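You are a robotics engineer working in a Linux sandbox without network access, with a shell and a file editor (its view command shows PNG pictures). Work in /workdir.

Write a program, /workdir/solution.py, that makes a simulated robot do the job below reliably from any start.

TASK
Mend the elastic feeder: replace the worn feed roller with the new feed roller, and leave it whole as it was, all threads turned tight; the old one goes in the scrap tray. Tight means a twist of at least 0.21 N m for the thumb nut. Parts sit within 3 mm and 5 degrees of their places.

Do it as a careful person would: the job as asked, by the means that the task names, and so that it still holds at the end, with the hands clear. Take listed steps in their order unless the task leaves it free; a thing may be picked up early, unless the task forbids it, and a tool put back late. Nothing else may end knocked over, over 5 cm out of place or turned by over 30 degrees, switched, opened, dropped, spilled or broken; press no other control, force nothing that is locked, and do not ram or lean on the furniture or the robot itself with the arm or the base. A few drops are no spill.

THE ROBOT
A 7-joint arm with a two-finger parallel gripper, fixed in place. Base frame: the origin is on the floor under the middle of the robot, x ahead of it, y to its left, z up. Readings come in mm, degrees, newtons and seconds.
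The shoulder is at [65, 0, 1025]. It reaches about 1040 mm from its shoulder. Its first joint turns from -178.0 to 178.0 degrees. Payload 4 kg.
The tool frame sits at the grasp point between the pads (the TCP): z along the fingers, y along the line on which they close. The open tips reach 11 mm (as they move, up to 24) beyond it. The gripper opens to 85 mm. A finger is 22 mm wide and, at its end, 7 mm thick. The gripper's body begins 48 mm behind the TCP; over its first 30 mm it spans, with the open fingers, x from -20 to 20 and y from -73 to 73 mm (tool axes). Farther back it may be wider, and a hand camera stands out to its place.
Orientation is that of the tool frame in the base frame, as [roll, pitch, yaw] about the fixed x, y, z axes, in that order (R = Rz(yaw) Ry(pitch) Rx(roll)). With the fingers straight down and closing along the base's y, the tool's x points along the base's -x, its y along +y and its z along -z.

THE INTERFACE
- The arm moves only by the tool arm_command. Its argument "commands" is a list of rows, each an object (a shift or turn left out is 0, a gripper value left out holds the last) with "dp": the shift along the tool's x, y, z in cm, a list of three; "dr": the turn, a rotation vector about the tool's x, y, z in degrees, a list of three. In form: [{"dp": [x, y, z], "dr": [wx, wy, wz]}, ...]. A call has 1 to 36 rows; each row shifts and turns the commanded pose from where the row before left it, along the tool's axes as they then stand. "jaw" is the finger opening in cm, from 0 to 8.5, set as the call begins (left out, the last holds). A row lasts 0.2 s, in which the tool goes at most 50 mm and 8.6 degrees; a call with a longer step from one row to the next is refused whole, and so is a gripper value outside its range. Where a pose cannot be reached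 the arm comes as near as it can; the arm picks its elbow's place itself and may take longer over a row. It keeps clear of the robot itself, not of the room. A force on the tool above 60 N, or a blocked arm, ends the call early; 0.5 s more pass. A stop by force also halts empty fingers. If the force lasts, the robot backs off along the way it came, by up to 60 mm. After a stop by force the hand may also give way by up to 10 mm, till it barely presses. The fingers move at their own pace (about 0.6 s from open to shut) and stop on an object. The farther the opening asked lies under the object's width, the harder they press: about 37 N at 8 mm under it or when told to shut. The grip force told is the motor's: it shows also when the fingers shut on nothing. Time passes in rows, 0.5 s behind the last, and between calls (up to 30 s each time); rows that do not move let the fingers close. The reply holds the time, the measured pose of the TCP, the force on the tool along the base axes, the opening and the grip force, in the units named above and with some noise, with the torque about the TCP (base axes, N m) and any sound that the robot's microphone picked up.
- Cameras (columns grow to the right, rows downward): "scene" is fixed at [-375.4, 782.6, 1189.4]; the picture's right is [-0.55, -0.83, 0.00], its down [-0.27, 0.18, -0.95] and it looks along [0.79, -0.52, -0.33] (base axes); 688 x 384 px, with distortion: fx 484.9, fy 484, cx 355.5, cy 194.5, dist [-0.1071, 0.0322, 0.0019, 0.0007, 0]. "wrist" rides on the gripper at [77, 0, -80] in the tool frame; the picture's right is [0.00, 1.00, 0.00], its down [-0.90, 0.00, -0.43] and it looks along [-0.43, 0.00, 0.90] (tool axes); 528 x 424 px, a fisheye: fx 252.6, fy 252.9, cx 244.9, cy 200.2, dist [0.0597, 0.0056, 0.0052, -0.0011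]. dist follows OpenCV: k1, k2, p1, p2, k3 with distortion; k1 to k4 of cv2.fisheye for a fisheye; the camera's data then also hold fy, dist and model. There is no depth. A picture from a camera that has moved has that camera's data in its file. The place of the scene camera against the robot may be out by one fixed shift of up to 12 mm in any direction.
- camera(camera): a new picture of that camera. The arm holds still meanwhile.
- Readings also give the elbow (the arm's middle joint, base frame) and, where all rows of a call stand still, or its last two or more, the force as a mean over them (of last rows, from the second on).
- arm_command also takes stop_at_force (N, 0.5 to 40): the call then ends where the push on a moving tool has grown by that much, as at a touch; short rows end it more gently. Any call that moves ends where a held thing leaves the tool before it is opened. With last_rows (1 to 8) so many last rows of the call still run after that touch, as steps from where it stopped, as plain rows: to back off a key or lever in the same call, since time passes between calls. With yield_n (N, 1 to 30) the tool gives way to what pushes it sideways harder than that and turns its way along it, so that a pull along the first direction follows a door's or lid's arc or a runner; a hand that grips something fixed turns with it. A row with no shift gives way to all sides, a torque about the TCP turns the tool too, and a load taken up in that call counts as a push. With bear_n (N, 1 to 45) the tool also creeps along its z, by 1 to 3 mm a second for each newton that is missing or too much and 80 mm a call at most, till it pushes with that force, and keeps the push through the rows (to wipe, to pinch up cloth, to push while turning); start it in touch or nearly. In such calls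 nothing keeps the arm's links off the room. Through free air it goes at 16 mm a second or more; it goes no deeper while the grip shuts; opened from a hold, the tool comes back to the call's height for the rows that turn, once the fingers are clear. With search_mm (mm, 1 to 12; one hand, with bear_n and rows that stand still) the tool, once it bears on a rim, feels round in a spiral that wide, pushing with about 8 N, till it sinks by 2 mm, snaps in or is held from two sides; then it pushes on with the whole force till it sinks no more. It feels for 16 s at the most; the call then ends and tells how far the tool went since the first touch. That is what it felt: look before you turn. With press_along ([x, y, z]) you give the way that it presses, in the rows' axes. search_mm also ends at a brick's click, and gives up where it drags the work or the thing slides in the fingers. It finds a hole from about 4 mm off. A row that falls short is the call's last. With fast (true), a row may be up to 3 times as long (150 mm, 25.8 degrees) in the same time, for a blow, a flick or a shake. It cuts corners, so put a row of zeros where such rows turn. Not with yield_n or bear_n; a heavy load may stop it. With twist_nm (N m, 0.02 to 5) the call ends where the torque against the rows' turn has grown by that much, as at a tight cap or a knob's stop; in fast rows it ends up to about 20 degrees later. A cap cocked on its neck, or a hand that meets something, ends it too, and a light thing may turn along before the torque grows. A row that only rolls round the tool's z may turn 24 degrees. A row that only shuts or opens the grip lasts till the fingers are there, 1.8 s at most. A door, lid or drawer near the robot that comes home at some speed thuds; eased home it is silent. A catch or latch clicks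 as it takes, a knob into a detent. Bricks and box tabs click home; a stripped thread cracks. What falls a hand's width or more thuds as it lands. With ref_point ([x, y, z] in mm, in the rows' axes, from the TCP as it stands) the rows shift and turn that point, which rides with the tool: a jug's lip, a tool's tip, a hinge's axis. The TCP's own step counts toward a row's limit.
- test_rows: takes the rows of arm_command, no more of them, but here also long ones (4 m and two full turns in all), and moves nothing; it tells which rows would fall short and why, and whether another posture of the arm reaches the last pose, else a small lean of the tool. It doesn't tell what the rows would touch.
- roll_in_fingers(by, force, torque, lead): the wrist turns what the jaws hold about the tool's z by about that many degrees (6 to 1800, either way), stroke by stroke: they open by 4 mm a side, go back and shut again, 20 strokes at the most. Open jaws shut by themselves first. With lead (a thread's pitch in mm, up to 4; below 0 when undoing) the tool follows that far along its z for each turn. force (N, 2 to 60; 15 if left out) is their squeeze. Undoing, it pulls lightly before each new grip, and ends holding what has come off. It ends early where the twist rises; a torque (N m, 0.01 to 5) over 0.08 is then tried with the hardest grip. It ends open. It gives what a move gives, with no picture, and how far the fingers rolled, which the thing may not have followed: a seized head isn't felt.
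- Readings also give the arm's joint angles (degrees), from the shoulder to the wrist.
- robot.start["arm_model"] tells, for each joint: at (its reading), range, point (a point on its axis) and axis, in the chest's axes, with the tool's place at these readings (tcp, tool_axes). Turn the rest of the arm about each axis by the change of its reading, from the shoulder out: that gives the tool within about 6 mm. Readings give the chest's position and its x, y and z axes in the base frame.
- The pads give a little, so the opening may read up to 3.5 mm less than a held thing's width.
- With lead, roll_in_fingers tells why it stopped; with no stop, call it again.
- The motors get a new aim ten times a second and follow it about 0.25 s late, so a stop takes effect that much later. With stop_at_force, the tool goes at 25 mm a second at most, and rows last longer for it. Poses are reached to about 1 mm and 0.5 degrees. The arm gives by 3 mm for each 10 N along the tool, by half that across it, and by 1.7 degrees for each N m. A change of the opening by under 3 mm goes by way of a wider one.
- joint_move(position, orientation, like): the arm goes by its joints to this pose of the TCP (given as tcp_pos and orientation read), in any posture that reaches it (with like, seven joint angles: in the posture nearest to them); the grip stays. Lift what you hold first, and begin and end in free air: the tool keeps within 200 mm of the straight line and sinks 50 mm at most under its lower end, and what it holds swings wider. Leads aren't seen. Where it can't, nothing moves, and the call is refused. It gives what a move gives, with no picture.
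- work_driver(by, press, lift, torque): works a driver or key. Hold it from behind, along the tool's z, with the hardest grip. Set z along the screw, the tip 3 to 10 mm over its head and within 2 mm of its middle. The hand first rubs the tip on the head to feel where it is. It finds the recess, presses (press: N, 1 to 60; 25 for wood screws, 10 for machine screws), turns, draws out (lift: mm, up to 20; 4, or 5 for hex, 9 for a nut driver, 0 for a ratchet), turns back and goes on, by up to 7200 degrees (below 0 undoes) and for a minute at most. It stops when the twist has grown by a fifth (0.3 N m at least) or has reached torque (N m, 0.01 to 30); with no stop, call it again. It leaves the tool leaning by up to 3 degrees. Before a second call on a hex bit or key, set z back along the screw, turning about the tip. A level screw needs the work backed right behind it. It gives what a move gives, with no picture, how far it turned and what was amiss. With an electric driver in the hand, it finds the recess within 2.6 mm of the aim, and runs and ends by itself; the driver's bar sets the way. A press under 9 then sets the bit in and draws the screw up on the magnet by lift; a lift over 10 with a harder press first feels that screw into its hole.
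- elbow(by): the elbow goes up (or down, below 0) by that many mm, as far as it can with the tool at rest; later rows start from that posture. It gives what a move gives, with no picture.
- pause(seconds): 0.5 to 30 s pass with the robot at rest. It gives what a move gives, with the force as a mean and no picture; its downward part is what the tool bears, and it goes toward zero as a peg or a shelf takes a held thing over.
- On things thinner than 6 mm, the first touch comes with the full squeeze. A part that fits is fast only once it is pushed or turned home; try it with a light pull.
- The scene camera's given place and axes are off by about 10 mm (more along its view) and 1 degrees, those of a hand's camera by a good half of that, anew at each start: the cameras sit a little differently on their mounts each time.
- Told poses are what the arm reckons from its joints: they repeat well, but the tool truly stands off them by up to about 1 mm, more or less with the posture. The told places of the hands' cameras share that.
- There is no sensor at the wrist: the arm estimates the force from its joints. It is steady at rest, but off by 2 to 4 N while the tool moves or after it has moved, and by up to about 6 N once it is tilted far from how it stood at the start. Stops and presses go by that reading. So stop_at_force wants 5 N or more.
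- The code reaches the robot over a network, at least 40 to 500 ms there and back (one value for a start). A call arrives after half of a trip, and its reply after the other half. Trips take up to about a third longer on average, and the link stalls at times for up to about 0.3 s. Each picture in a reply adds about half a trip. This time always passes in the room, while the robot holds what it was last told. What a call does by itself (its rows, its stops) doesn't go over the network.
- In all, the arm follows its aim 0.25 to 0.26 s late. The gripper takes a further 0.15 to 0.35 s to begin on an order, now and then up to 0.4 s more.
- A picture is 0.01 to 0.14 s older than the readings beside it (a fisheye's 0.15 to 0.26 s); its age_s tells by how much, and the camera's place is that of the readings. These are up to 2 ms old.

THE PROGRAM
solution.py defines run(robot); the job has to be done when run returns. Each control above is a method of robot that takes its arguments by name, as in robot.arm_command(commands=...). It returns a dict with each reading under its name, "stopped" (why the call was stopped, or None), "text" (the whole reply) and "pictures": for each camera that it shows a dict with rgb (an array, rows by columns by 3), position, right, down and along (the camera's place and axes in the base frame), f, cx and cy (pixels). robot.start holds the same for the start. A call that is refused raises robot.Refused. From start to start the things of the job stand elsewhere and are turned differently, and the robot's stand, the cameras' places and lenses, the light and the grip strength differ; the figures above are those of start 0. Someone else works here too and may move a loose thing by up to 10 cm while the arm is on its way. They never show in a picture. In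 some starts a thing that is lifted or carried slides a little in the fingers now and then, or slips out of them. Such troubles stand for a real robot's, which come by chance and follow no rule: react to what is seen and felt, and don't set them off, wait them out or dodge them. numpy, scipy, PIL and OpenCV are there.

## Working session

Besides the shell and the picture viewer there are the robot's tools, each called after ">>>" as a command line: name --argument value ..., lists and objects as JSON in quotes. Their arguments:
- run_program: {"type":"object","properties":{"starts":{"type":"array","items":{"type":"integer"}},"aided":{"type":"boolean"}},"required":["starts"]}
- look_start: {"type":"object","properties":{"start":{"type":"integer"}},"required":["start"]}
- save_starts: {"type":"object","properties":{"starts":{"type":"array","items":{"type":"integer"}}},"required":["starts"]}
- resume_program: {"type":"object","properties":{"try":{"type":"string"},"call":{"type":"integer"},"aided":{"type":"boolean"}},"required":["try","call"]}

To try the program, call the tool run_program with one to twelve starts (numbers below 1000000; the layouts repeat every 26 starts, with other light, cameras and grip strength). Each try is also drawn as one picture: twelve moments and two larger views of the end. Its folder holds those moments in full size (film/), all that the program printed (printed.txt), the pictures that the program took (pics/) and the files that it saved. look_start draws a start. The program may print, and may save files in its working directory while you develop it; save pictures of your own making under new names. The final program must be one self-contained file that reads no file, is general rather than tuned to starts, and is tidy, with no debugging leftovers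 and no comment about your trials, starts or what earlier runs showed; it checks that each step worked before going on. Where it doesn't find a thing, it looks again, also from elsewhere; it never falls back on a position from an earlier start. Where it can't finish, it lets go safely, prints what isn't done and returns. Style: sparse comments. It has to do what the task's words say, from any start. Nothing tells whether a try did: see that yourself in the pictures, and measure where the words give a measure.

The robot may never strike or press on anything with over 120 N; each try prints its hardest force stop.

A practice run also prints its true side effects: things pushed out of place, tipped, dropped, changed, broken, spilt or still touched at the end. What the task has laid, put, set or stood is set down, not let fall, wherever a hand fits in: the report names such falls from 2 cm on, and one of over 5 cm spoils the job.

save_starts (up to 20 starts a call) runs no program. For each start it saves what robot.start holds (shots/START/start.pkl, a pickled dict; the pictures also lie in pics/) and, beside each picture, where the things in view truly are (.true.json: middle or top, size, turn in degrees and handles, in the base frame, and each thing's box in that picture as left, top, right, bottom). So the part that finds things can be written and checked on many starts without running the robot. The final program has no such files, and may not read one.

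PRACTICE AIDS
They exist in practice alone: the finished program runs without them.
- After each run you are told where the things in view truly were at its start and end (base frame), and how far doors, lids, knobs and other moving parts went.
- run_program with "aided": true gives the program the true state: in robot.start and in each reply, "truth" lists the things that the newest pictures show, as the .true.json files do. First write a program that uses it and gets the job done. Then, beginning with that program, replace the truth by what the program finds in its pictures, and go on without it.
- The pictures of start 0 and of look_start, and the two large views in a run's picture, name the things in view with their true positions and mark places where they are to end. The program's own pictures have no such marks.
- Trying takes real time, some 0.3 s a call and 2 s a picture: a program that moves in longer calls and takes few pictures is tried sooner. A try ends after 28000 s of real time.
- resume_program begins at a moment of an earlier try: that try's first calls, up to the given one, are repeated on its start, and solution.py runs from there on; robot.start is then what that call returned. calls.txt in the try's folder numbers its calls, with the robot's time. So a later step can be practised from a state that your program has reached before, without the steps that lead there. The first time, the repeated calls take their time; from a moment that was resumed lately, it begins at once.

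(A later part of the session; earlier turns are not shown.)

```bash
cd /workdir; wc -l src/*; cat src/g_job.py
```

```text
  196 src/a_geometry.py
  325 src/b_vision.py
  104 src/c_feeder.py
  154 src/d_bench.py
  155 src/e_arm.py
  125 src/f_setup.py
  680 src/g_job.py
 1739 total


# ---------------------------------------------------------------- the job

CLEAR = 118.0           # over the bench: the underside of what passes over the feeder
HIGH = 325.0            # over the bench: the tool, where the way is not known to be free
LEAD, STROKE = 1.25, 344.0
NUT_FREE = 8.0          # a nut rests this far above its seat before the thread takes
NUT_TORQUE = 0.35
DRAG = 20.0             # how far the feeder lags behind the aim when it is slid
ASKEW = 12.0            # the tilt reckoned for a part in a makeshift grip
TRIES = 10


class Job:
    def __init__(self, robot):
        self.robot, self.arm, self.feeder = robot, Arm(robot), Feeder()
        self.tray = Part('scrap tray', TRAY, rise=None)
        self.bench = self.held = self.grasp = self.across = None
        self.pulled, self.wary, self.mishaps = np.zeros(3), False, []

    # -- moving about

    def work_yaw(self):
        return yaw_of(self.feeder.pose) + self.across

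    def carry_level(self):
        hanging = self.held.kind.depth + 40 * bool(self.held.tilt) if self.held else finger_reach(0)
        return self.bench.level + CLEAR + hanging

    def rise(self, **options):
        way = self.carry_level() - self.arm.aim[2, 3]
        return way < 1 or self.arm.go(within_reach(raised(self.arm.aim, way)), **options)

    def travel(self, point, yaw, above=0.0, **options):
        """To carrying height over the point; high over everything where the way is not known to be free."""
        arm = self.arm
        self.rise()
        target, here = hand(np.r_[point[:2], self.carry_level() + above], yaw), arm.aim
        if gap(here[:3, 3], point) > 15 or abs(wrap(yaw - yaw_of(here))) > 10:
            level = max(here[2, 3], target[2, 3])
            load = [(x + self.grasp[0, 3], *rest) for x, *rest in part_discs(self.held.kind, 115)] if self.held else []
            if not self.bench.passable(arm.way(target, 40), load):
                level = max(level, self.bench.level + HIGH)
            for end in (here, target):
                if level > end[2, 3] + 10:
                    arm.move(hand(np.r_[end[:2, 3], level], yaw_of(end)), rest=0)
            if not self.bench.passable([target], []):
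                options['stop_at_force'] = 15
        arm.move(target, **options)

    def loose(self, *without):
        """The things that are known to lie about."""
        return [part for part in (*self.feeder.parts, self.tray)
                if part.rise is None and part.place is not None and part not in without]

    def obstacles(self, without=None):
        return [extent(BASE, self.feeder.pose), (self.feeder.pose, 95, 26, 101),
                *(extent(part.kind, part.place, 12 * (part in (self.tray, self.feeder.new))) for part in self.loose(without))]

    def tools_at(self, kind):
        """Where the tool was at the mishaps of this kind in the present step."""
        return [tool for error, tool in self.mishaps if isinstance(error, kind)]

    def hand_yaws(self, part):
        """Yaws for the hand at the part, first those with room and near that at which it was put down."""
        place = self.feeder.place_of(part)
        any_way = part.kind not in (TOP_PLATE, BEARING_PLATE) and not 15 < part.tilt < 165
        outward, yaw = azimuth(place[:3, 3]), self.work_yaw()
        if part.rise is None:
            yaw = outward + wrap(yaw - outward, 15) if part.hand_yaw is None else part.hand_yaw
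        if part.kind is GEAR:
            yaw += wrap(yaw_of(place) - yaw, GEAR.pitch)
        if part.rise is not None:
            return [yaw]
        turns = np.arange(-180, 180, 15)
        if not any_way:
            yaw, turns = yaw + wrap(yaw_of(place) - yaw, 180), np.array([0, 180])
        in_tray = part is self.tray or self.is_scrapped(part)
        lift = max(place[2, 3] - self.bench.level, 0)
        room = self.bench.room([(*thing, top - lift) for *thing, top in self.obstacles(part)])
        discs = [disc for disc in hand_discs(part.kind.width) if disc[3] > 40 or not in_tray]
        return sorted((yaw + turn for turn in turns if abs(wrap(yaw + turn - outward)) < 160),
                      key=lambda to: self.bench.crowding(room, place[None, :3, 3], to, discs)[0] + 2 * abs(to - yaw))

    # -- looking

    def in_hand(self):
        return [(self.arm.tool @ self.grasp, self.held.kind.solids)] if self.held else []

    def see_grasp(self, view):
        """Measures how the part sits in the fingers, where it may have slid or tipped."""
        kind = self.held.kind
        usual = view.tool @ pose(UP * kind.depth) @ DOWN
        firsts = [usual, *matches(view, [(kind, np.eye(4))], usual, 12, [-5, 0, 5] if kind is GEAR else [0], count=2)]
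        firsts = [usual @ pose(apply(inv(usual), first[:3, 3]), (0, tip, 0))
                  for first in firsts for tip in ([0] if kind.round else [-5, 0, 5])]
        (place, quality), *other = (best_of(refine([view], shape, usual, IN_FINGERS, first) for first in firsts)
                                    for shape in ([kind, kind.inverted()] if kind.hub else [kind]))
        if best_of(other)[1] > max(0.85 * quality, 0.33):
            self.held.tilt = 180.0
            raise Mishap('it is upside down')
        if quality > 0.33:
            top = pose(UP * kind.height)
            offset = inv(usual @ top) @ place @ top
            if tilt_of(offset) < 1.5:
                offset = upright(offset[:3, 3], yaw_of(offset))
            self.grasp = inv(view.tool) @ usual @ top @ offset @ inv(top)

    def look(self):
        view = self.arm.look()
        if self.held and not self.held.tilt:
            self.see_grasp(view)
        return view

    def vantages(self, point, yaw, **options):
        for aside, above in ((0, 0), (0, 80), (-95, 40), (95, 40)):
            over = self.bench.open_near(point + heading(yaw + 90) * aside, yaw)
            self.travel(over, within_wrist(over, yaw, 165), above, **options)
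            yield self.look()

    def track(self, view):
        feeder, bodies = self.feeder, self.in_hand()
        at, quality = feeder.fit(view, feeder.pose, bodies)
        if quality < 0.55 or gap(at[:3, 3], feeder.pose[:3, 3]) > 2.5:
            yaws = yaw_of(feeder.pose) + np.arange(-48, 49, 3)
            at, quality = best_of([(at, quality), feeder.search(view, feeder.pose[:3, 3], 135, yaws, bodies)])
        if quality > 0.44:
            feeder.pose = at
        return quality > 0.44

    def watch_feeder(self, along=0.0, aside=0.0):
        """Brings the hand over a point of the feeder and measures its pose anew."""
        for _ in range(4):
            before = self.feeder.pose
            point = apply(before, np.array([along, aside, 0]))
            if any(self.track(view) for view in self.vantages(point, self.work_yaw())):
                if gap(apply(self.feeder.pose, np.array([along, aside, 0])), point) < 10:
                    return
            elif not any(self.track(view) for view in survey(self.arm, azimuth(point) + np.array([-28, 0, 28]))):
                break
        raise Failed('the feeder is lost from sight')

    def may_lie(self, part, place):
        """Whether this pose is over the bench and not that of another part."""
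        top = apply(place, UP * part.kind.height)
        others = [apply(self.feeder.place_of(other), UP * other.kind.height) - top for other in self.feeder.parts
                  if other is not part and other.kind.round == part.kind.round and (other.place is not None or other.seated)]
        return (self.bench.inset(top) > -25 and apply(place, part.kind.corners)[:, 2].min() > self.bench.level - 7
                and not any(norm(other[:2]) < 12 and abs(other[2]) < 7 for other in others))

    def bodies(self, part):
        return self.feeder.bodies(self.feeder.pose, part.seat) + self.in_hand()

    def recognise(self, view, part):
        """The part's pose, if the view shows it about where it is expected."""
        expected, bodies = self.feeder.place_of(part), self.bodies(part)
        place, quality = best_of(sightings(view, part.kind, expected, 14, 6, bodies) if part.rise is None
                                 else [refine([view], part.kind, expected, ON_SHAFT, bodies=bodies)])
        return place if quality > 0.42 else None

    def examine(self, part, views, point):
        """The pose, tipped any way, in which the views together show the part near the point, or None."""
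        kind, feeder, bodies, found = part.kind, self.feeder, self.bodies(part), []
        planes = [(pose(np.r_[point[:2], self.bench.level + z]), 160, 90) for z in (0, 14, 28)]
        if gap(point, feeder.pose[:3, 3]) < 200:
            planes += [(raised(feeder.pose, z), 100, 90) for z in range(42, 103, 12)]
            planes += [] if kind.round else [(ramp, 40, 9) for ramp in feeder.ramps()]
        for plane, span, swing in planes:
            firsts = [place for view in views if view.faces(plane)
                      for place, quality in sightings(view, kind, plane, span, swing, bodies) if quality > 0.15]
            fits = [refine(views, kind, first, TIPPED, bodies=bodies) for first in firsts]
            found += [fit for fit in fits if self.may_lie(part, fit[0])]
            if best_of(found)[1] > 0.6:
                break
        return next(chain(ranked(found, 0.45), self.seek_tumbled(part, views, point, 160, 0.46)), None)

    def seek(self, part, views):
        """The places on the bench at which the part shows in these wide views, the likeliest first."""
        kind, bodies = part.kind, self.bodies(part)
        places = [place for view in views
                  for place, quality in sightings(view, kind, pose(np.r_[view.camera[:2, 3], self.bench.level]), 500, 90, bodies, 5)
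                  if quality > 0.3 and self.may_lie(part, place)
                  and all(gap(place[:3, 3], other.place[:3, 3]) > 25 for other in self.loose(part) if other.kind.round)]
        yield from ranked([(place, sum(refine([view], kind, place, FLAT, bodies=bodies)[1] ** 2 for view in views))
                           for place in places], 0.25)

    def seek_tumbled(self, part, views, point, span, least):
        """The poses near the point in which a round part that does not lie flat may be, the likeliest first."""
        kind, bodies, found = part.kind, self.bodies(part), []
        half = UP * kind.width / 2
        for shelf in self.feeder.shelves() if kind.round else []:
            middles = patches(views, kind, np.r_[point[:2], self.bench.level + shelf] + half, span, bodies, 8)
            found += [tumbled(views, kind, middle, bodies) for middle in middles
                      if self.bench.inset(middle) > -25 and shelf == max(self.feeder.shelves(middle))]
        yield from ranked([(place, quality) for place, quality in found if self.may_lie(part, place)
                           and all(gap(place[:3, 3], tool[:3, 3]) > 30 for tool in self.tools_at(Missed))], least)

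    def find_near(self, part):
        """Brings the hand over the part and measures where it is, if that is near where it is thought to be."""
        feeder = self.feeder
        options = {} if self.held else {'jaw': (min(part.kind.width, 52) + 14) / 10}
        for _ in range(4):
            point, views = feeder.place_of(part)[:3, 3], []
            for view in self.vantages(point, self.hand_yaws(part)[0], **options):
                views.append(view)
                if gap(point, feeder.pose[:3, 3]) < 120:
                    self.track(view)
                place = None if part.tilt or (self.wary and part.rise is None) else self.recognise(view, part)
                if place is not None:
                    break
            else:
                place = self.examine(part, views, point)
            if place is None:
                return False
            feeder.record(part, place)
            if gap(part.place[:3, 3], point) < (12 if len(views) == 1 else 100 if part.tilt else 45):
                return True
        return False

    def locate(self, part):
        if self.find_near(part):
            return
        point = self.feeder.place_of(part)[:3, 3]
        for turns in ((-28, 0, 28), (-55, -15, 15, 55)):
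            views = list(survey(self.arm, azimuth(point) + np.array(turns)))
            if any(self.track(view) for view in views) and part.rise is not None and self.find_near(part):
                return
            for guesses in (self.seek(part, views), self.seek_tumbled(part, views, point, 500, 0.35)):
                for guess in islice(guesses, 2):
                    self.feeder.record(part, guess)
                    if self.find_near(part):
                        return
        raise Failed(f'the {part.name} is not to be found')

    # -- picking up and putting down

    def reach_down(self, tool):
        if not self.arm.go(tool, step=5, stop_at_force=10) and self.arm.tool[2, 3] > tool[2, 3] + 3:
            raise Blocked('something is in the way of the hand')

    def is_blocked(self, tool):
        return any(gap(tool[:3, 3], old[:3, 3]) < 12 and abs(wrap(yaw_of(tool) - yaw_of(old), 180)) < 20
                   and abs(tilt_of(tool) - tilt_of(old)) < 10 for old in self.tools_at(Blocked))

    def round_holds(self, part, depth):
        """Upright grips, and slanted ones for a part that lies beside something tall."""
        kind, point, yaws = part.kind, self.feeder.place_of(part)[:3, 3], self.hand_yaws(part)
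        holds = [(hand(point + UP * depth, yaw), pose(UP * depth) @ DOWN) for yaw in yaws]
        if part.rise is not None or part.tilt:
            return holds
        crowding = partial(self.bench.crowding, self.bench.room(self.obstacles(part)), point[None], discs=SLANTED_HAND)
        grasp = DOWN @ pose(-UP * finger_reach(kind.width)) @ pose(turn=(0, -SLANT, 0)) @ pose(-UP * (kind.bite + 4))
        slanted = [(within_reach(upright(point, yaw) @ inv(grasp)), grasp) for yaw in sorted(yaws, key=crowding)[:4]]
        tall = any(gap(old[:3, 3], point) < 12 and old[2, 3] > point[2] + 70 for old in self.tools_at(Blocked))
        return slanted + holds if tall else holds + slanted

    def plate_holds(self, plate, depth):
        """Grips across a loose plate, from its middle to its ends."""
        kind, place, yaw = plate.kind, plate.place, self.hand_yaws(plate)[0]
        offsets = (80, 60, 40, 20) if self.tools_at(Blocked) else (20, 40, 60, 80)
        for along in (0, *np.ravel([(-offset, offset) for offset in offsets])):
            sides = apply(place, np.array([(along, side * kind.width / 2, kind.height / 2) for side in (-1, 1)]))
            point = np.r_[sides.mean(0)[:2], max(sides[:, 2].min() - kind.height / 2, self.bench.level)]
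            yield hand(point + UP * depth, yaw), pose(((place[:3, 3] - point) @ heading(yaw), 0, depth)) @ DOWN
< truncated lines 275-358 >
...    arm.grip(kind.width, 4 if part.tilt and not kind.round else None)
        self.held, self.grasp, part.rise, part.place = part, grasp, None, place
        if leaning:
            arm.go(high, step=15)
        if not (self.rise(step=5, stop_at_force=14) if on_feeder else self.rise(step=15)):
            raise Mishap('it does not come off')

    def tool_for(self, point, yaw):
        """The tool's pose that stands the held part on the point, turned to yaw."""
        return hand(point, yaw) @ DOWN @ inv(self.grasp)

    def lower(self, tool, force=5):
        """Straight down till something is touched; gives the height left to the tool pose given."""
        self.arm.go(raised(self.arm.aim, tool[2, 3] - 4 - self.arm.aim[2, 3]), step=2.5, stop_at_force=force)
        return self.arm.tool[2, 3] - tool[2, 3]

    def open_round(self, width):
        self.held = self.arm.holding = None
        self.arm.go(raised(self.arm.aim, 0.5), wait=4, jaw=(width + 14) / 10)

    def release(self, width):
        self.open_round(width)
        self.rise()

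    def set_down(self, point, yaw):
        """Lowers the held part onto the point, as last seen in the fingers; False where something is in the way."""
        arm, part = self.arm, self.held
        tool = self.tool_for(point, yaw + yaw_of(DOWN @ self.grasp))
        slack = part.kind.length / 2 * abs(np.sin(np.radians(part.tilt)))
        if tilt_of(tool) > 1 or gap(tool[:3, 3], arm.aim[:3, 3]) > 6:
            arm.move(hand(np.r_[tool[:2, 3], arm.aim[2, 3]], yaw), rest=0)
        if not arm.go(raised(tool, 10 + slack), step=5, stop_at_force=9) or self.lower(tool) > 7 + slack:
            self.rise()
            return False
        place = arm.tool @ self.grasp
        part.place, part.hand_yaw = upright(np.r_[place[:2, 3], point[2]], yaw_of(place)), yaw
        return True

    def quarter_turn(self, part, on_edge):
        """Takes a new grip on the part between the fingers and tips it over about the line on which they close."""
        arm, kind = self.arm, part.kind
        before, after = (kind.width / 2, kind.height / 2)[::1 if on_edge else -1]
        hold = DOWN @ pose((4 if on_edge else -4, 0, 4 - finger_reach(kind.width)))

        def tool(height, lean):
            return upright(part.place[:3, 3] + UP * height, part.hand_yaw) @ pose(turn=(0, lean, 0)) @ hold

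        def lean(height, to):
            start = -np.degrees(np.arcsin(arm.aim[2, 0]))
            for angle in np.linspace(start, to, int(abs(to - start) / 25) + 2)[1:]:
                arm.lift_elbow()
                arm.move(tool(height, angle), stop_at_force=20)

        self.open_round(kind.width)
        arm.go(raised(arm.aim, 5))
        lean(before + 6, LEANS[0])
        self.reach_down(tool(before + 0.5, LEANS[0]))
        arm.grip(kind.width)
        arm.go(tool(kind.width / 2 + 12, LEANS[0]), step=10)
        lean(kind.width / 2 + 12, LEANS[1])
        self.lower(tool(after, LEANS[1]))

    def topple(self, plate):
        """Lets go of a plate that stands on its long edge and tips it over with a finger."""
        self.open_round(plate.kind.width)
        self.arm.go(raised(self.arm.aim, self.bench.level + 38 + finger_reach(self.arm.width) - self.arm.aim[2, 3]), step=10)
        self.arm.go(self.arm.aim @ pose((0, 48, 0)), step=5, stop_at_force=10)

    def parking_spot(self, part, leans=()):
        near, yaw, things = self.feeder.pose, self.work_yaw(), self.obstacles(part)
        for plate in (self.feeder.top, self.feeder.bearing):
            if plate.seated and part.kind.round and not leans:
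                kept = self.bench.spot(plate.kind, things, near, yaw)
                things += [extent(plate.kind, kept), (kept, 14, 48, 8)]
        return self.bench.spot(part.kind, things, near, yaw, leans)

    def park(self, part):
        """Lays the held part on the bench, flat and the right way up."""
        turns = round(part.tilt / 90) if part.kind.round else 0
        for _ in range(3):
            spot = self.parking_spot(part, LEANS if turns else ())
            self.travel(spot[:3, 3], yaw_of(spot))
            self.look()
            if self.set_down(spot[:3, 3], yaw_of(spot)):
                part.tilt = 0.0
                for left in range(turns, 0, -1):
                    self.quarter_turn(part, left == 1)
                if not part.kind.round and self.arm.width < 30:
                    self.topple(part)
                return self.release(part.kind.width)
            self.bench.mark(extent(part.kind, spot, 15), False)
        raise Mishap('there is no free place for it')

    def is_parked(self, part):
        return part.rise is None and not part.tilt and part.place[2, 3] < self.bench.level + 6

    def scrap(self, part):
        self.locate(self.tray)
        point, yaw = self.tray.place[:3, 3] + UP * 4, self.hand_yaws(self.tray)[0]
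        self.travel(point, yaw)
        if not self.set_down(point, yaw):
            raise Mishap('it does not go down into the tray')
        self.release(part.kind.width)

    def is_scrapped(self, part):
        inner = np.array([TRAY.length, TRAY.width]) / 2 - 15
        return part.rise is None and (np.abs(apply(inv(self.tray.place), part.place[:3, 3])[:2]) < inner).all()

    def detour(self, aside):
        """The cost of carrying a part to this side of the feeder, which is high near the bench's edge."""
        point = apply(self.feeder.pose, np.array([0, aside, 0]))
        return gap(point, self.arm.aim[:3, 3]) + 10 * max(70 - self.bench.inset(point), 0)

    def insert(self, part):
        arm, feeder, kind = self.arm, self.feeder, part.kind
        rest = NUT_FREE if kind is NUT else 0.0
        for _ in range(3):
            if kind.round:
                self.watch_feeder(part.seat[0, 3])
            else:
                self.watch_feeder(0, min((-115, 115), key=self.detour))
                self.travel(feeder.pose[:3, 3], self.work_yaw())
                self.look()
            seat, yaw = feeder.pose @ part.seat, self.work_yaw() + yaw_of(DOWN @ self.grasp)
            tool = self.tool_for(seat[:3, 3] + UP * rest, yaw + (wrap(yaw_of(seat) - yaw, kind.pitch) if kind.pitch else 0))
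            arm.move(raised(tool, CLEAR - 6 - part.seat[2, 3] - rest))
            left = self.lower(tool)
            for _ in range(2):
                if left > 4.5:
                    arm.feel_down()
                    left = arm.tool[2, 3] - tool[2, 3]
                    left = self.lower(tool) if left > 4.5 else left
            if left <= 4.5:
                part.rise = rest
                self.release(kind.width)
                return
            self.rise(step=5, stop_at_force=14)
        raise Mishap('it does not go on')

    # -- the nuts

    def reach_nut(self, nut, wrist):
        """Open fingers round the nut, with the last joint at this angle."""
        point = self.feeder.place_of(nut)[:3, 3]
        self.travel(point, self.work_yaw())
        self.arm.roll(self.arm.wrist - wrist)
        self.arm.move(hand(np.r_[point[:2], self.arm.aim[2, 3]], yaw_of(self.arm.aim)), rest=0)
        self.reach_down(hand(point + UP * NUT.depth, yaw_of(self.arm.aim)))

    def unscrew(self, nut):
        """Ends holding the nut, just above its post."""
        arm, rise = self.arm, nut.rise
        self.reach_nut(nut, -STROKE / 2)
        for stroke in range(11):
            arm.roll(-STROKE, -LEAD * STROKE / 360, jaw=2.6 if stroke else 2.0)
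            rise += LEAD * STROKE / 360
            nut.rise = min(rise, NUT_FREE)
            if rise > NUT_FREE:
                here = arm.aim
                arm.grip(NUT.width)
                if arm.go(raised(here, 12), step=2, stop_at_force=6):
                    return
                arm.go(here)
                arm.holding = None
            arm.roll(STROKE, jaw=3.8)
        raise Mishap('it does not come off its thread')

    def screw(self, nut):
        """Runs the nut down in long strokes and tightens it; tells whether the twist was reached."""
        arm = self.arm
        nut.rise = NUT_FREE if nut.rise > NUT_FREE - 2 else nut.rise
        self.reach_nut(nut, STROKE / 2)
        for _ in range(int(nut.rise * 360 / STROKE / LEAD)):
            arm.roll(STROKE, LEAD * STROKE / 360, jaw=2.6, twist_nm=0.35)
            stopped = arm.stopped
            arm.roll(arm.wrist - STROKE / 2, jaw=3.8)
            if stopped:
                break
        tight = any(arm.tighten(NUT_TORQUE, LEAD) for _ in range(4))
        nut.rise = 0.0
        self.release(NUT.width)
        return tight

    # -- the feeder as a whole

    def slide_feeder(self, shift):
        arm, feeder = self.arm, self.feeder
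        along, tips, width = (BESIDE_WHEEL, 52, 52) if feeder.bearing.seated else (20.5, 30, 40)
        self.watch_feeder(along)
        tool = hand(apply(feeder.pose, np.array([along, 0, tips + finger_reach(width)])), self.work_yaw())
        self.travel(tool[:3, 3], self.work_yaw(), jaw=(width + 14) / 10)
        self.reach_down(tool)
        arm.grip(width)
        before = feeder.pose
        arm.go(pose(shift * (1 + DRAG / norm(shift))) @ tool, step=4, rest=2, stop_at_force=40)
        moved = pose((arm.tool - tool)[:3, 3] * (1, 1, 0))
        feeder.pose = moved @ before
        arm.go(moved @ tool, step=4)
        self.release(width)
        self.watch_feeder(along)
        self.pulled += (feeder.pose - before)[:3, 3]

    def bring_near(self):
        """Slides the feeder closer where a nut is too far off for the fingers to stand straight over it."""
        posts = [(self.feeder.pose @ nut.seat)[:3, 3] for nut in self.feeder.nuts]
        if max(gap(post, SHOULDER) for post in posts) > REACH:
            shifts = ground_grid((0, 0), 140, 4).reshape(-1, 3)
            far = np.max([norm((post + shifts - SHOULDER)[:, :2], axis=1) for post in posts], 0)
            crowding = self.bench.crowding(self.bench.room(self.obstacles()[2:]), self.feeder.pose[:3, 3] + shifts,
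                                           yaw_of(self.feeder.pose), part_discs(BASE))
            self.slide_feeder(shifts[np.argmin(norm(shifts, axis=1) + 0.1 * crowding + 1e6 * (far > REACH - 8))])

    # -- the steps

    def recover(self):
        """Ends with the hand empty, at carrying height."""
        arm, part = self.arm, self.held
        if part and arm.holding is None:
            part.place = upright(np.r_[arm.tool[:2, 3], self.bench.level], yaw_of(arm.tool))
            part.tilt, part.fell = 0.0, True
        elif part and self.rise(step=5, stop_at_force=20):
            return self.park(part)
        elif part:
            self.lower(raised(arm.aim, self.bench.level + part.kind.depth - arm.aim[2, 3]))
        self.release(min(max(arm.width, part.kind.width if part else 0), 66))

    def repeat(self, name, step):
        """Tries a step, which tells whether it finds the work done, till it does."""
        mishap, self.wary, self.mishaps = None, False, []
        for _ in range(TRIES):
            try:
                if mishap:
                    self.recover()
                    mishap = None
                if step():
                    return
            except Mishap as error:
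                mishap, self.wary = error, True
                self.mishaps.append((error, self.arm.tool))
                print(f'{name}: {mishap}; trying again')
        raise Failed(f'the {name} cannot be brought to its place')

    def transfer(self, part, put, done):
        def step():
            self.bring_near()
            self.locate(part)
            fell, part.fell = part.fell, False
            if done(part) and (put == self.park or not fell):
                return True
            hold = self.gain_hold(part)
            if hold:
                self.pick(part, hold)
                (self.park if part.tilt else put)(part)

        self.repeat(part.name, step)

    def fasten(self, nut):
        tight = False

        def step():
            nonlocal tight
            if tight:
                self.locate(nut)
                if nut.seated:
                    return True
                tight = False
                if nut.rise is not None:
                    self.pick(nut, self.holds(nut)[0])
                    self.insert(nut)
            self.transfer(nut, self.insert, lambda part: part.rise is not None and part.rise < NUT_FREE + 3.5)
            tight = self.screw(nut)

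        self.repeat(nut.name, step)

    def put_back(self):
        if norm(self.pulled) < 12:
            return True
        self.slide_feeder(-self.pulled)

    def prepare(self):
        arm, feeder = self.arm, self.feeder
        arm.jaws(0)
        middle = mat_azimuth(self.robot.start)
        wide = find_feeder(arm, feeder, middle)
        close = calibrate(arm, feeder)
        for view in wide:
            view.camera = view.tool @ arm.mount
        self.across, self.bench = along_feeder(feeder), Bench(feeder.pose[:3, 3], wide + close)
        self.bench.mark(extent(BASE, feeder.pose, 10), True)
        for part in (self.tray, feeder.new):
            for turns in ((), (-15, 15), (-55, 55)):
                wide += survey(arm, middle + np.array(turns)) if turns else []
                part.place = next(self.seek(part, wide), None)
                if part.place is not None:
                    break
            else:
                raise Failed(f'the {part.name} is not to be found')
            self.bench.mark(extent(part.kind, part.place, 10), True)

    def steps(self):
        feeder = self.feeder
        steps = [('find the feeder, the new roller and the tray', self.prepare)]
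        steps += [(f'take off the {part.name}', partial(self.transfer, part, self.park, self.is_parked))
                  for part in feeder.stack]
        steps += [('put the worn roller in the tray', partial(self.transfer, feeder.worn, self.scrap, self.is_scrapped))]
        for part in (feeder.new, *reversed(feeder.stack)):
            fit = partial(self.transfer, part, self.insert, lambda part: part.seated)
            steps += [(f'fit the {part.name}', partial(self.fasten, part) if part.kind is NUT else fit)]
        return steps + [('put the feeder back in its place', partial(self.repeat, 'feeder', self.put_back))]

    def withdraw(self):
        arm = self.arm
        if self.bench is not None and (self.held or arm.aim[2, 3] < self.carry_level() - 5):
            self.recover()
        arm.go(hand(np.r_[arm.aim[:2, 3], max(arm.aim[2, 3], SHOULDER[2] - 60)], yaw_of(arm.aim)), jaw=8.5)


def run(robot):
    job = Job(robot)
    steps = job.steps()
    try:
        while steps:
            steps[0][1]()
            steps.pop(0)
    except (Failed, Mishap, robot.Refused) as error:
        print(f'Stopped: {error}. Not done:', '; '.join(name for name, _ in steps))
    try:
        job.withdraw()
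    except (Failed, Mishap, robot.Refused) as error:
        print(f'The hand could not be drawn back: {error}')
    if not steps:
        print('The feeder is mended.')
```

```bash
cd /workdir; sed -n 272,362p src/g_job.py; cat dev/harness.py; cat dev/build.py
```

```text
        return sorted(holds(part, depth), key=lambda hold: self.is_blocked(hold[0]))

    def roomy_hold(self, part, without=None):
        """The best grip, not yet found blocked, that has room for the fingers."""
        bodies = self.feeder.bodies(self.feeder.pose) + [(other.place, other.kind.solids) for other in self.loose(part, without)]
        return next((hold for hold in self.holds(part)
                     if not self.is_blocked(hold[0]) and admits(bodies, hold[0], part.kind.width + 14)), None)

    def gain_hold(self, part):
        """A grip for the part; None after a move that makes room for one."""
        hold = self.holds(part)[0] if part.rise is not None else self.roomy_hold(part)
        if hold is None:
            if not part.kind.round and gap(part.place[:3, 3], self.feeder.pose[:3, 3]) < 140:
                return self.shove(part)
            for other in self.loose(part, self.tray):
                if not (other.tilt or self.is_scrapped(other)) and self.roomy_hold(part, other) and self.roomy_hold(other):
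                    self.locate(other)
                    self.pick(other, self.roomy_hold(other) or self.holds(other)[0])
                    return self.park(other)
            hold = self.holds(part)[0]
        if part.tilt > ASKEW and abs(hold[1][0, 3]) > 30 and hold[0][2, 3] < self.bench.level + 45:
            return self.drag(part, hold[0])
        return hold

    def shove(self, plate):
        """Pushes a plate that lies against the feeder along it, with shut fingers, till one end stands out."""
        arm, frame, options = self.arm, self.feeder.pose, []
        crowding = partial(self.bench.crowding, self.bench.room(self.obstacles(plate)[2:]))
        for u, v, _ in apply(inv(frame) @ plate.place, np.array([(-95, 0, 4), (95, 0, 4)])):
            least, tips = (45, 18) if abs(v) < 58 else (70, 2)
            side, v = np.sign(u), np.copysign(max(abs(v), least), v)
            start, end, out = (apply(frame, np.array([x, v, tips + finger_reach(0)])) for x in (u + side * 28, side * 55, -side * 135))
            yaw, shoved = within_wrist(start, yaw_of(frame) + np.copysign(90, v), 165), plate.place[:3, 3] + 0.7 * (end - start)
            cost = (crowding(start[None], yaw, hand_discs(0)) + crowding(out[None], yaw_of(plate.place), hand_discs(plate.kind.width))
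                    + 100 * max(80 - self.bench.inset(shoved), 0) ** 2 + 1e6 * self.is_blocked(hand(start, yaw))
                    + 10 * max(gap(start, SHOULDER) - REACH, gap(out, SHOULDER) - REACH, 0) + abs(u))
            options.append(((start, end, yaw), -cost[0]))
        (start, end, yaw), self.wary = best_of(options)[0], True
        self.travel(start, yaw, jaw=0)
        self.reach_down(hand(start, yaw))
        arm.go(hand(end, yaw), step=5, stop_at_force=15)
        plate.place = pose((arm.aim[:3, 3] - start) * 0.7) @ plate.place
        arm.go(pose((start - end) * 0.2) @ arm.aim)
        self.rise()

    def drag(self, plate, tool):
        """Takes a plate that leans on the feeder by its end and draws it clear, so that it lies flat."""
        arm, kind, middle, across = self.arm, plate.kind, plate.place[:3, 3], tool[:3, 1]
        shifts = ground_grid((0, 0), 100, 10).reshape(-1, 3)
        shifts = shifts[shifts @ across * (across @ (middle - self.feeder.pose[:3, 3])) >= 0]
        crowding = self.bench.crowding(self.bench.room(self.obstacles(plate)), middle + shifts, yaw_of(tool),
                                       hand_discs(kind.width) + part_discs(kind))
        brink = np.maximum(70 - self.bench.inset(middle + shifts), 0)
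        shift = shifts[np.argmin(norm(shifts, axis=1) + 0.02 * crowding + brink ** 2)]
        self.travel(tool[:3, 3], yaw_of(tool), jaw=(kind.width + 14) / 10)
        self.reach_down(tool)
        arm.jaws(kind.width * np.cos(np.radians(plate.tilt)) - 2)
        arm.go(hand(tool[:3, 3] + shift + UP, yaw_of(tool)), step=5, stop_at_force=14)
        plate.place, self.wary = pose((arm.aim - tool)[:3, 3]) @ plate.place, True
        self.release(kind.width)

    def pick(self, part, hold):
        arm, kind, place, (tool, grasp) = self.arm, part.kind, self.feeder.place_of(part), hold
        on_feeder, leaning = len(self.feeder.shelves(place[:3, 3])) > 1, tilt_of(grasp) > 1
        by_its_end = not kind.round and abs(grasp[0, 3]) > 10
        high = within_reach(raised(tool, self.bench.level + HIGH - tool[2, 3]))
        if part.rise is not None and kind is NUT:
            self.unscrew(part)
        else:
            self.travel(tool[:3, 3], yaw_of(tool), leaning * (high[2, 3] - self.carry_level()), jaw=(kind.width + 14) / 10)
            if leaning:
                arm.move(high)
            self.reach_down(tool)
            if by_its_end or leaning:
                part.tilt = max(part.tilt, ASKEW)
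            elif not (kind.round or on_feeder or self.wary) and self.recognise(arm.look(), part) is None:
                raise Mishap('it has been moved')
            arm.grip(kind.width, 4 if part.tilt and not kind.round else None)
        self.held, self.grasp, part.rise, part.place = part, grasp, None, place
        if leaning:
            arm.go(high, step=15)
        if not (self.rise(step=5, stop_at_force=14) if on_feeder else self.rise(step=15)):
            raise Mishap('it does not come off')

    def tool_for(self, point, yaw):
        """The tool's pose that stands the held part on the point, turned to yaw."""
        return hand(point, yaw) @ DOWN @ inv(self.grasp)

    def lower(self, tool, force=5):
        """Straight down till something is touched; gives the height left to the tool pose given."""
        self.arm.go(raised(self.arm.aim, tool[2, 3] - 4 - self.arm.aim[2, 3]), step=2.5, stop_at_force=force)


# ======== development harness
import pickle as _pk, sys as _sys, time as _time, traceback as _tb, os as _os
_D = open('dbg.txt', 'w'); _L = open('calls.pkl', 'wb'); _T0 = _time.time()
np.set_printoptions(precision=1, suppress=True, linewidth=250)
def dbg(*a): print(*a, file=_D, flush=True)
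class Spy:
    def __init__(s, robot, replay=None):
        s.robot, s.Refused, s.n, s.truth, s.old, s.t = robot, robot.Refused, 0, None, [], 0
        s.start = robot.start
        if replay:
            with open(replay[0], 'rb') as f: s.old = [_pk.load(f) for _ in range(replay[1] + 1)]
            s.start = s.old.pop(0)['reply']
        _pk.dump(dict(name='start', reply=s.start), _L)
    def __getattr__(s, name):
        def call(**kw):
            s.n += 1
            who = [f.name for f in _tb.extract_stack()[:-1] if f.name[0] not in '<_' and f.name not in ('run', 'go', 'w', 'repeat', 'step', 'transfer', 'call')][-3:]
            if s.old:
                e = s.old.pop(0); r = e['reply']
                if e['name'] != name: dbg('REPLAY MISMATCH', e['name'], name)
            else: r = getattr(s.robot, name)(**kw)
            if name == 'camera': s.truth = r.get('truth')
            J = globals().get('JOB')
            st = dict(tool=J.arm.tool, mount=J.arm.mount, width=J.arm.width, feeder=J.feeder.pose, parts=[(p.rise, p.place) for p in J.feeder.parts], held=J.held and J.feeder.parts.index(J.held), grasp=J.grasp) if J and name == 'camera' else None
            _pk.dump(dict(name=name, kw=kw, reply=r, who=who, state=st), _L); _L.flush()
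            if name == 'camera': dbg('%3d' % s.n, 'pic', '/'.join(who))
            else:
                o = ' '.join('%s=%s' % (k, len(v) if k == 'commands' else np.round(v, 2)) for k, v in kw.items() if k not in ('like', 'orientation', 'position', 'press_along'))
                x = {k: v for k, v in r.items() if k not in ('stopped', 'text', 'time', 'tcp_pos', 'orientation', 'wrist_force', 'ft_torque', 'gripper_width', 'grip_force', 'joint angles', 'elbow', 'chest position', 'chest axes', 'truth', 'pictures', 'mean force') and 'joints allow' not in k and 'stopped' not in k}
                dbg('%3d' % s.n, '%.0f' % r['time'], '/'.join(who), o.replace('commands', 'n').replace('stop_at_force', 'sf'), r['tcp_pos'], r['orientation'], 'F', r['wrist_force'], 'w', r['gripper_width'], 'j7 %.0f' % r['joint angles'][6], (r['stopped'] or '')[:120], x or '', 'OOR' if 'out of reach' in r['text'] else '')
            return r
        return call
_best_of = best_of; LASTQ = [0]
def best_of(found):
    r = _best_of(found)
    if r[0] is not None: LASTQ[1:] = LASTQ[:1]; LASTQ[0] = r[1]
    return r
def _truth(name, place):
    name = name.replace('new ', '')
    l = [t for t in SPY.truth or [] if t['name'] == name and 'centre' in t]
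    if not l: return ''
    t = min(l, key=lambda t: norm(np.array(t['centre']) - place[:3, 3]))
    return 'true %s err %s yaw %s/%.1f tilt %s' % (t['centre'], place[:3, 3] + place[:3, 2] * t['size'][2] / 2 - t['centre'] if t['tilt'] < 2 else '-', t['yaw'], yaw_of(place), t['tilt'])
def _wrap(owner, name, after):
    f = getattr(owner, name) if owner else globals()[name]
    def w(*a, **k):
        t = _time.time(); r = f(*a, **k); s = after(r, *a)
        if s is not None: dbg('     #', name, s, '(%.0fs)' % (_time.time() - t) if _time.time() - t > 3 else '')
        return r
    setattr(owner, name, w) if owner else globals().__setitem__(name, w)
_wrap(Job, 'recognise', lambda r, j, v, p: '%s q%.2f %s' % (p.name, LASTQ[0], 'NONE' if r is None else '%s %s' % (r[:3, 3], _truth(p.name, r))))
_ranked = ranked
def ranked(found, least):
    out = []
    for p, q in sorted(found, key=lambda s: -s[1]):
        if all(norm(p[:3, 3] - o[:3, 3]) > 6 for o, _ in out): out.append((p, q))
    dbg('     # ranked', least, ['%s %.0f q%.2f' % (p[:3, 3].round(), tilt_of(p), q) for p, q in out[:2]])
    return _ranked(found, least)
_wrap(Job, 'find_near', lambda r, j, p: '%s %s rise %s tilt %.0f %s' % (r, p.name, p.rise, p.tilt, _truth(p.name, j.feeder.place_of(p))) if not r or p.tilt or p.fell or j.wary else None)
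_wrap(Job, 'see_grasp', lambda r, j, v: '%s q%.2f off %s rot %s %s' % (j.held.name, LASTQ[1], j.grasp[:3, 3] - UP * j.held.kind.depth, turn_of(DOWN @ j.grasp), _truth(j.held.name, v.tool @ j.grasp)))
_wrap(Job, 'track', lambda r, j, v: '%s q%.2f %s %.1f %s' % (r, j.feeder.fit(v, j.feeder.pose, j.in_hand())[1], j.feeder.pose[:3, 3], yaw_of(j.feeder.pose), _truth('elastic feeder base', j.feeder.pose)))
_wrap(Job, 'gain_hold', lambda r, j, p: 'MADE ROOM' if r is None else 'along %.0f' % r[1][0, 3] if abs(r[1][0, 3]) > 5 else None)
_wrap(Job, 'lower', lambda r, j, t: 'left %.1f' % r)
_wrap(Bench, 'passable', lambda r, *a: None if r else 'NO')
_wrap(Bench, 'spot', lambda r, b, k, *a: '%s %.0f cost %.0f' % (r[:3, 3], yaw_of(r), -LASTQ[0]))
_wrap(None, 'fit_mount', lambda r, a, f, *x: 'q%.2f mount %s feeder %s %.1f %s' % (r, a.mount[:3, 3], f.pose[:3, 3], yaw_of(f.pose), _truth('elastic feeder base', f.pose)))
_wrap(None, 'sight_feeder', lambda r, *a: 'q%.2f %s' % (r[1], None if r[0] is None else r[0][:3, 3]))
_wrap(None, 'mat_azimuth', lambda r, *a: '%.0f' % r)
_init = Job.__init__
def _job_init(s, robot):
    global JOB
    _init(s, robot); JOB = s
Job.__init__ = _job_init
_steps = Job.steps
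def _job_steps(s):
    def logged(name, f):
        def w():
            dbg('=====', name, 'real %.0f' % (_time.time() - _T0)); f()
            if f == s.prepare: _pk.dump((s.bench.level, s.bench.grid[0, 0], s.bench.free, s.bench.inside, s.feeder.pose, s.feeder.new.place, s.tray.place), open('bench.pkl', 'wb'))
        return w
    return [(n, logged(n, f)) for n, f in EDIT(s, _steps(s))]
Job.steps = _job_steps
_print = print
def print(*a, **k):
    _print(*a, **k)
    if 'file' not in k: _print('!!!!!', *a, file=_D, flush=True)
_run = run
REPLAY = None
def EDIT(job, steps): return steps
def run(robot):
    global SPY
    SPY = Spy(robot, REPLAY)
    try: _run(SPY)
    except Exception: dbg(_tb.format_exc()); raise
def rebuild(run, L=None):
    """The bench of that run as the present code maps it."""
    level, _, free, inside, pose0, new, tray = _pk.load(open('/workdir/runs/%s/bench.pkl' % run, 'rb'))
    views = []
    with open('/workdir/runs/%s/calls.pkl' % run, 'rb') as f:
        while True:
            e = _pk.load(f)
            if e['name'] != 'camera': continue
            if 'vantages' in e['who']: mount = e['state']['mount']; break
            if 'calibrate' != e['who'][-2]: views.append(e)
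    views = [View(e['reply']['pictures']['wrist'], e['state']['tool'] @ mount, e['state']['tool'], e['state']['width']) for e in views]
    b = Bench(pose0[:3, 3], views)
    for k, p in ((BASE, pose0), (TRAY, tray), (NEW_ROLLER, new)): b.mark(extent(k, p, 10), True)
    return b, tray
def restore(robot, run, call):
    """A Job as it stood at that camera call of that run."""
    global SPY, JOB
    with open('/workdir/runs/%s/calls.pkl' % run, 'rb') as f:
        for _ in range(call + 1): e = _pk.load(f)
    st = e['state']; SPY = Spy(robot); job = Job(SPY); job.arm.mount = st['mount']; job.feeder.pose = st['feeder']
    for p, (r, pl) in zip(job.feeder.parts, st['parts']): p.rise, p.place = r, pl
    job.bench, job.tray.place = rebuild(run)
    job.across = along_feeder(job.feeder)
    return job
def next_case(name, cases):
    p = '/workdir/dev/case_%s.txt' % name
    n = int(open(p).read()) if _os.path.exists(p) else 0
    open(p, 'w').write(str(n + 1)); dbg("# CASE", n)
    return cases[n]
def T(job, name):
    return ['%s v/z %s tilt %s yaw %.0f' % (t['name'], apply(inv(job.feeder.pose), np.array(t['centre'])).round(), t['tilt'], wrap(t['yaw'] - yaw_of(job.feeder.pose), 180)) for t in SPY.truth or [] if t['name'] == name]
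import glob,sys
code=''.join(open(f).read() for f in sorted(glob.glob('/workdir/src/[a-y]_*.py')))
open('/workdir/dev/core.py','w').write(code)
open('/workdir/solution.py','w').write(code+''.join(open(f).read() for f in sys.argv[1:]))
```

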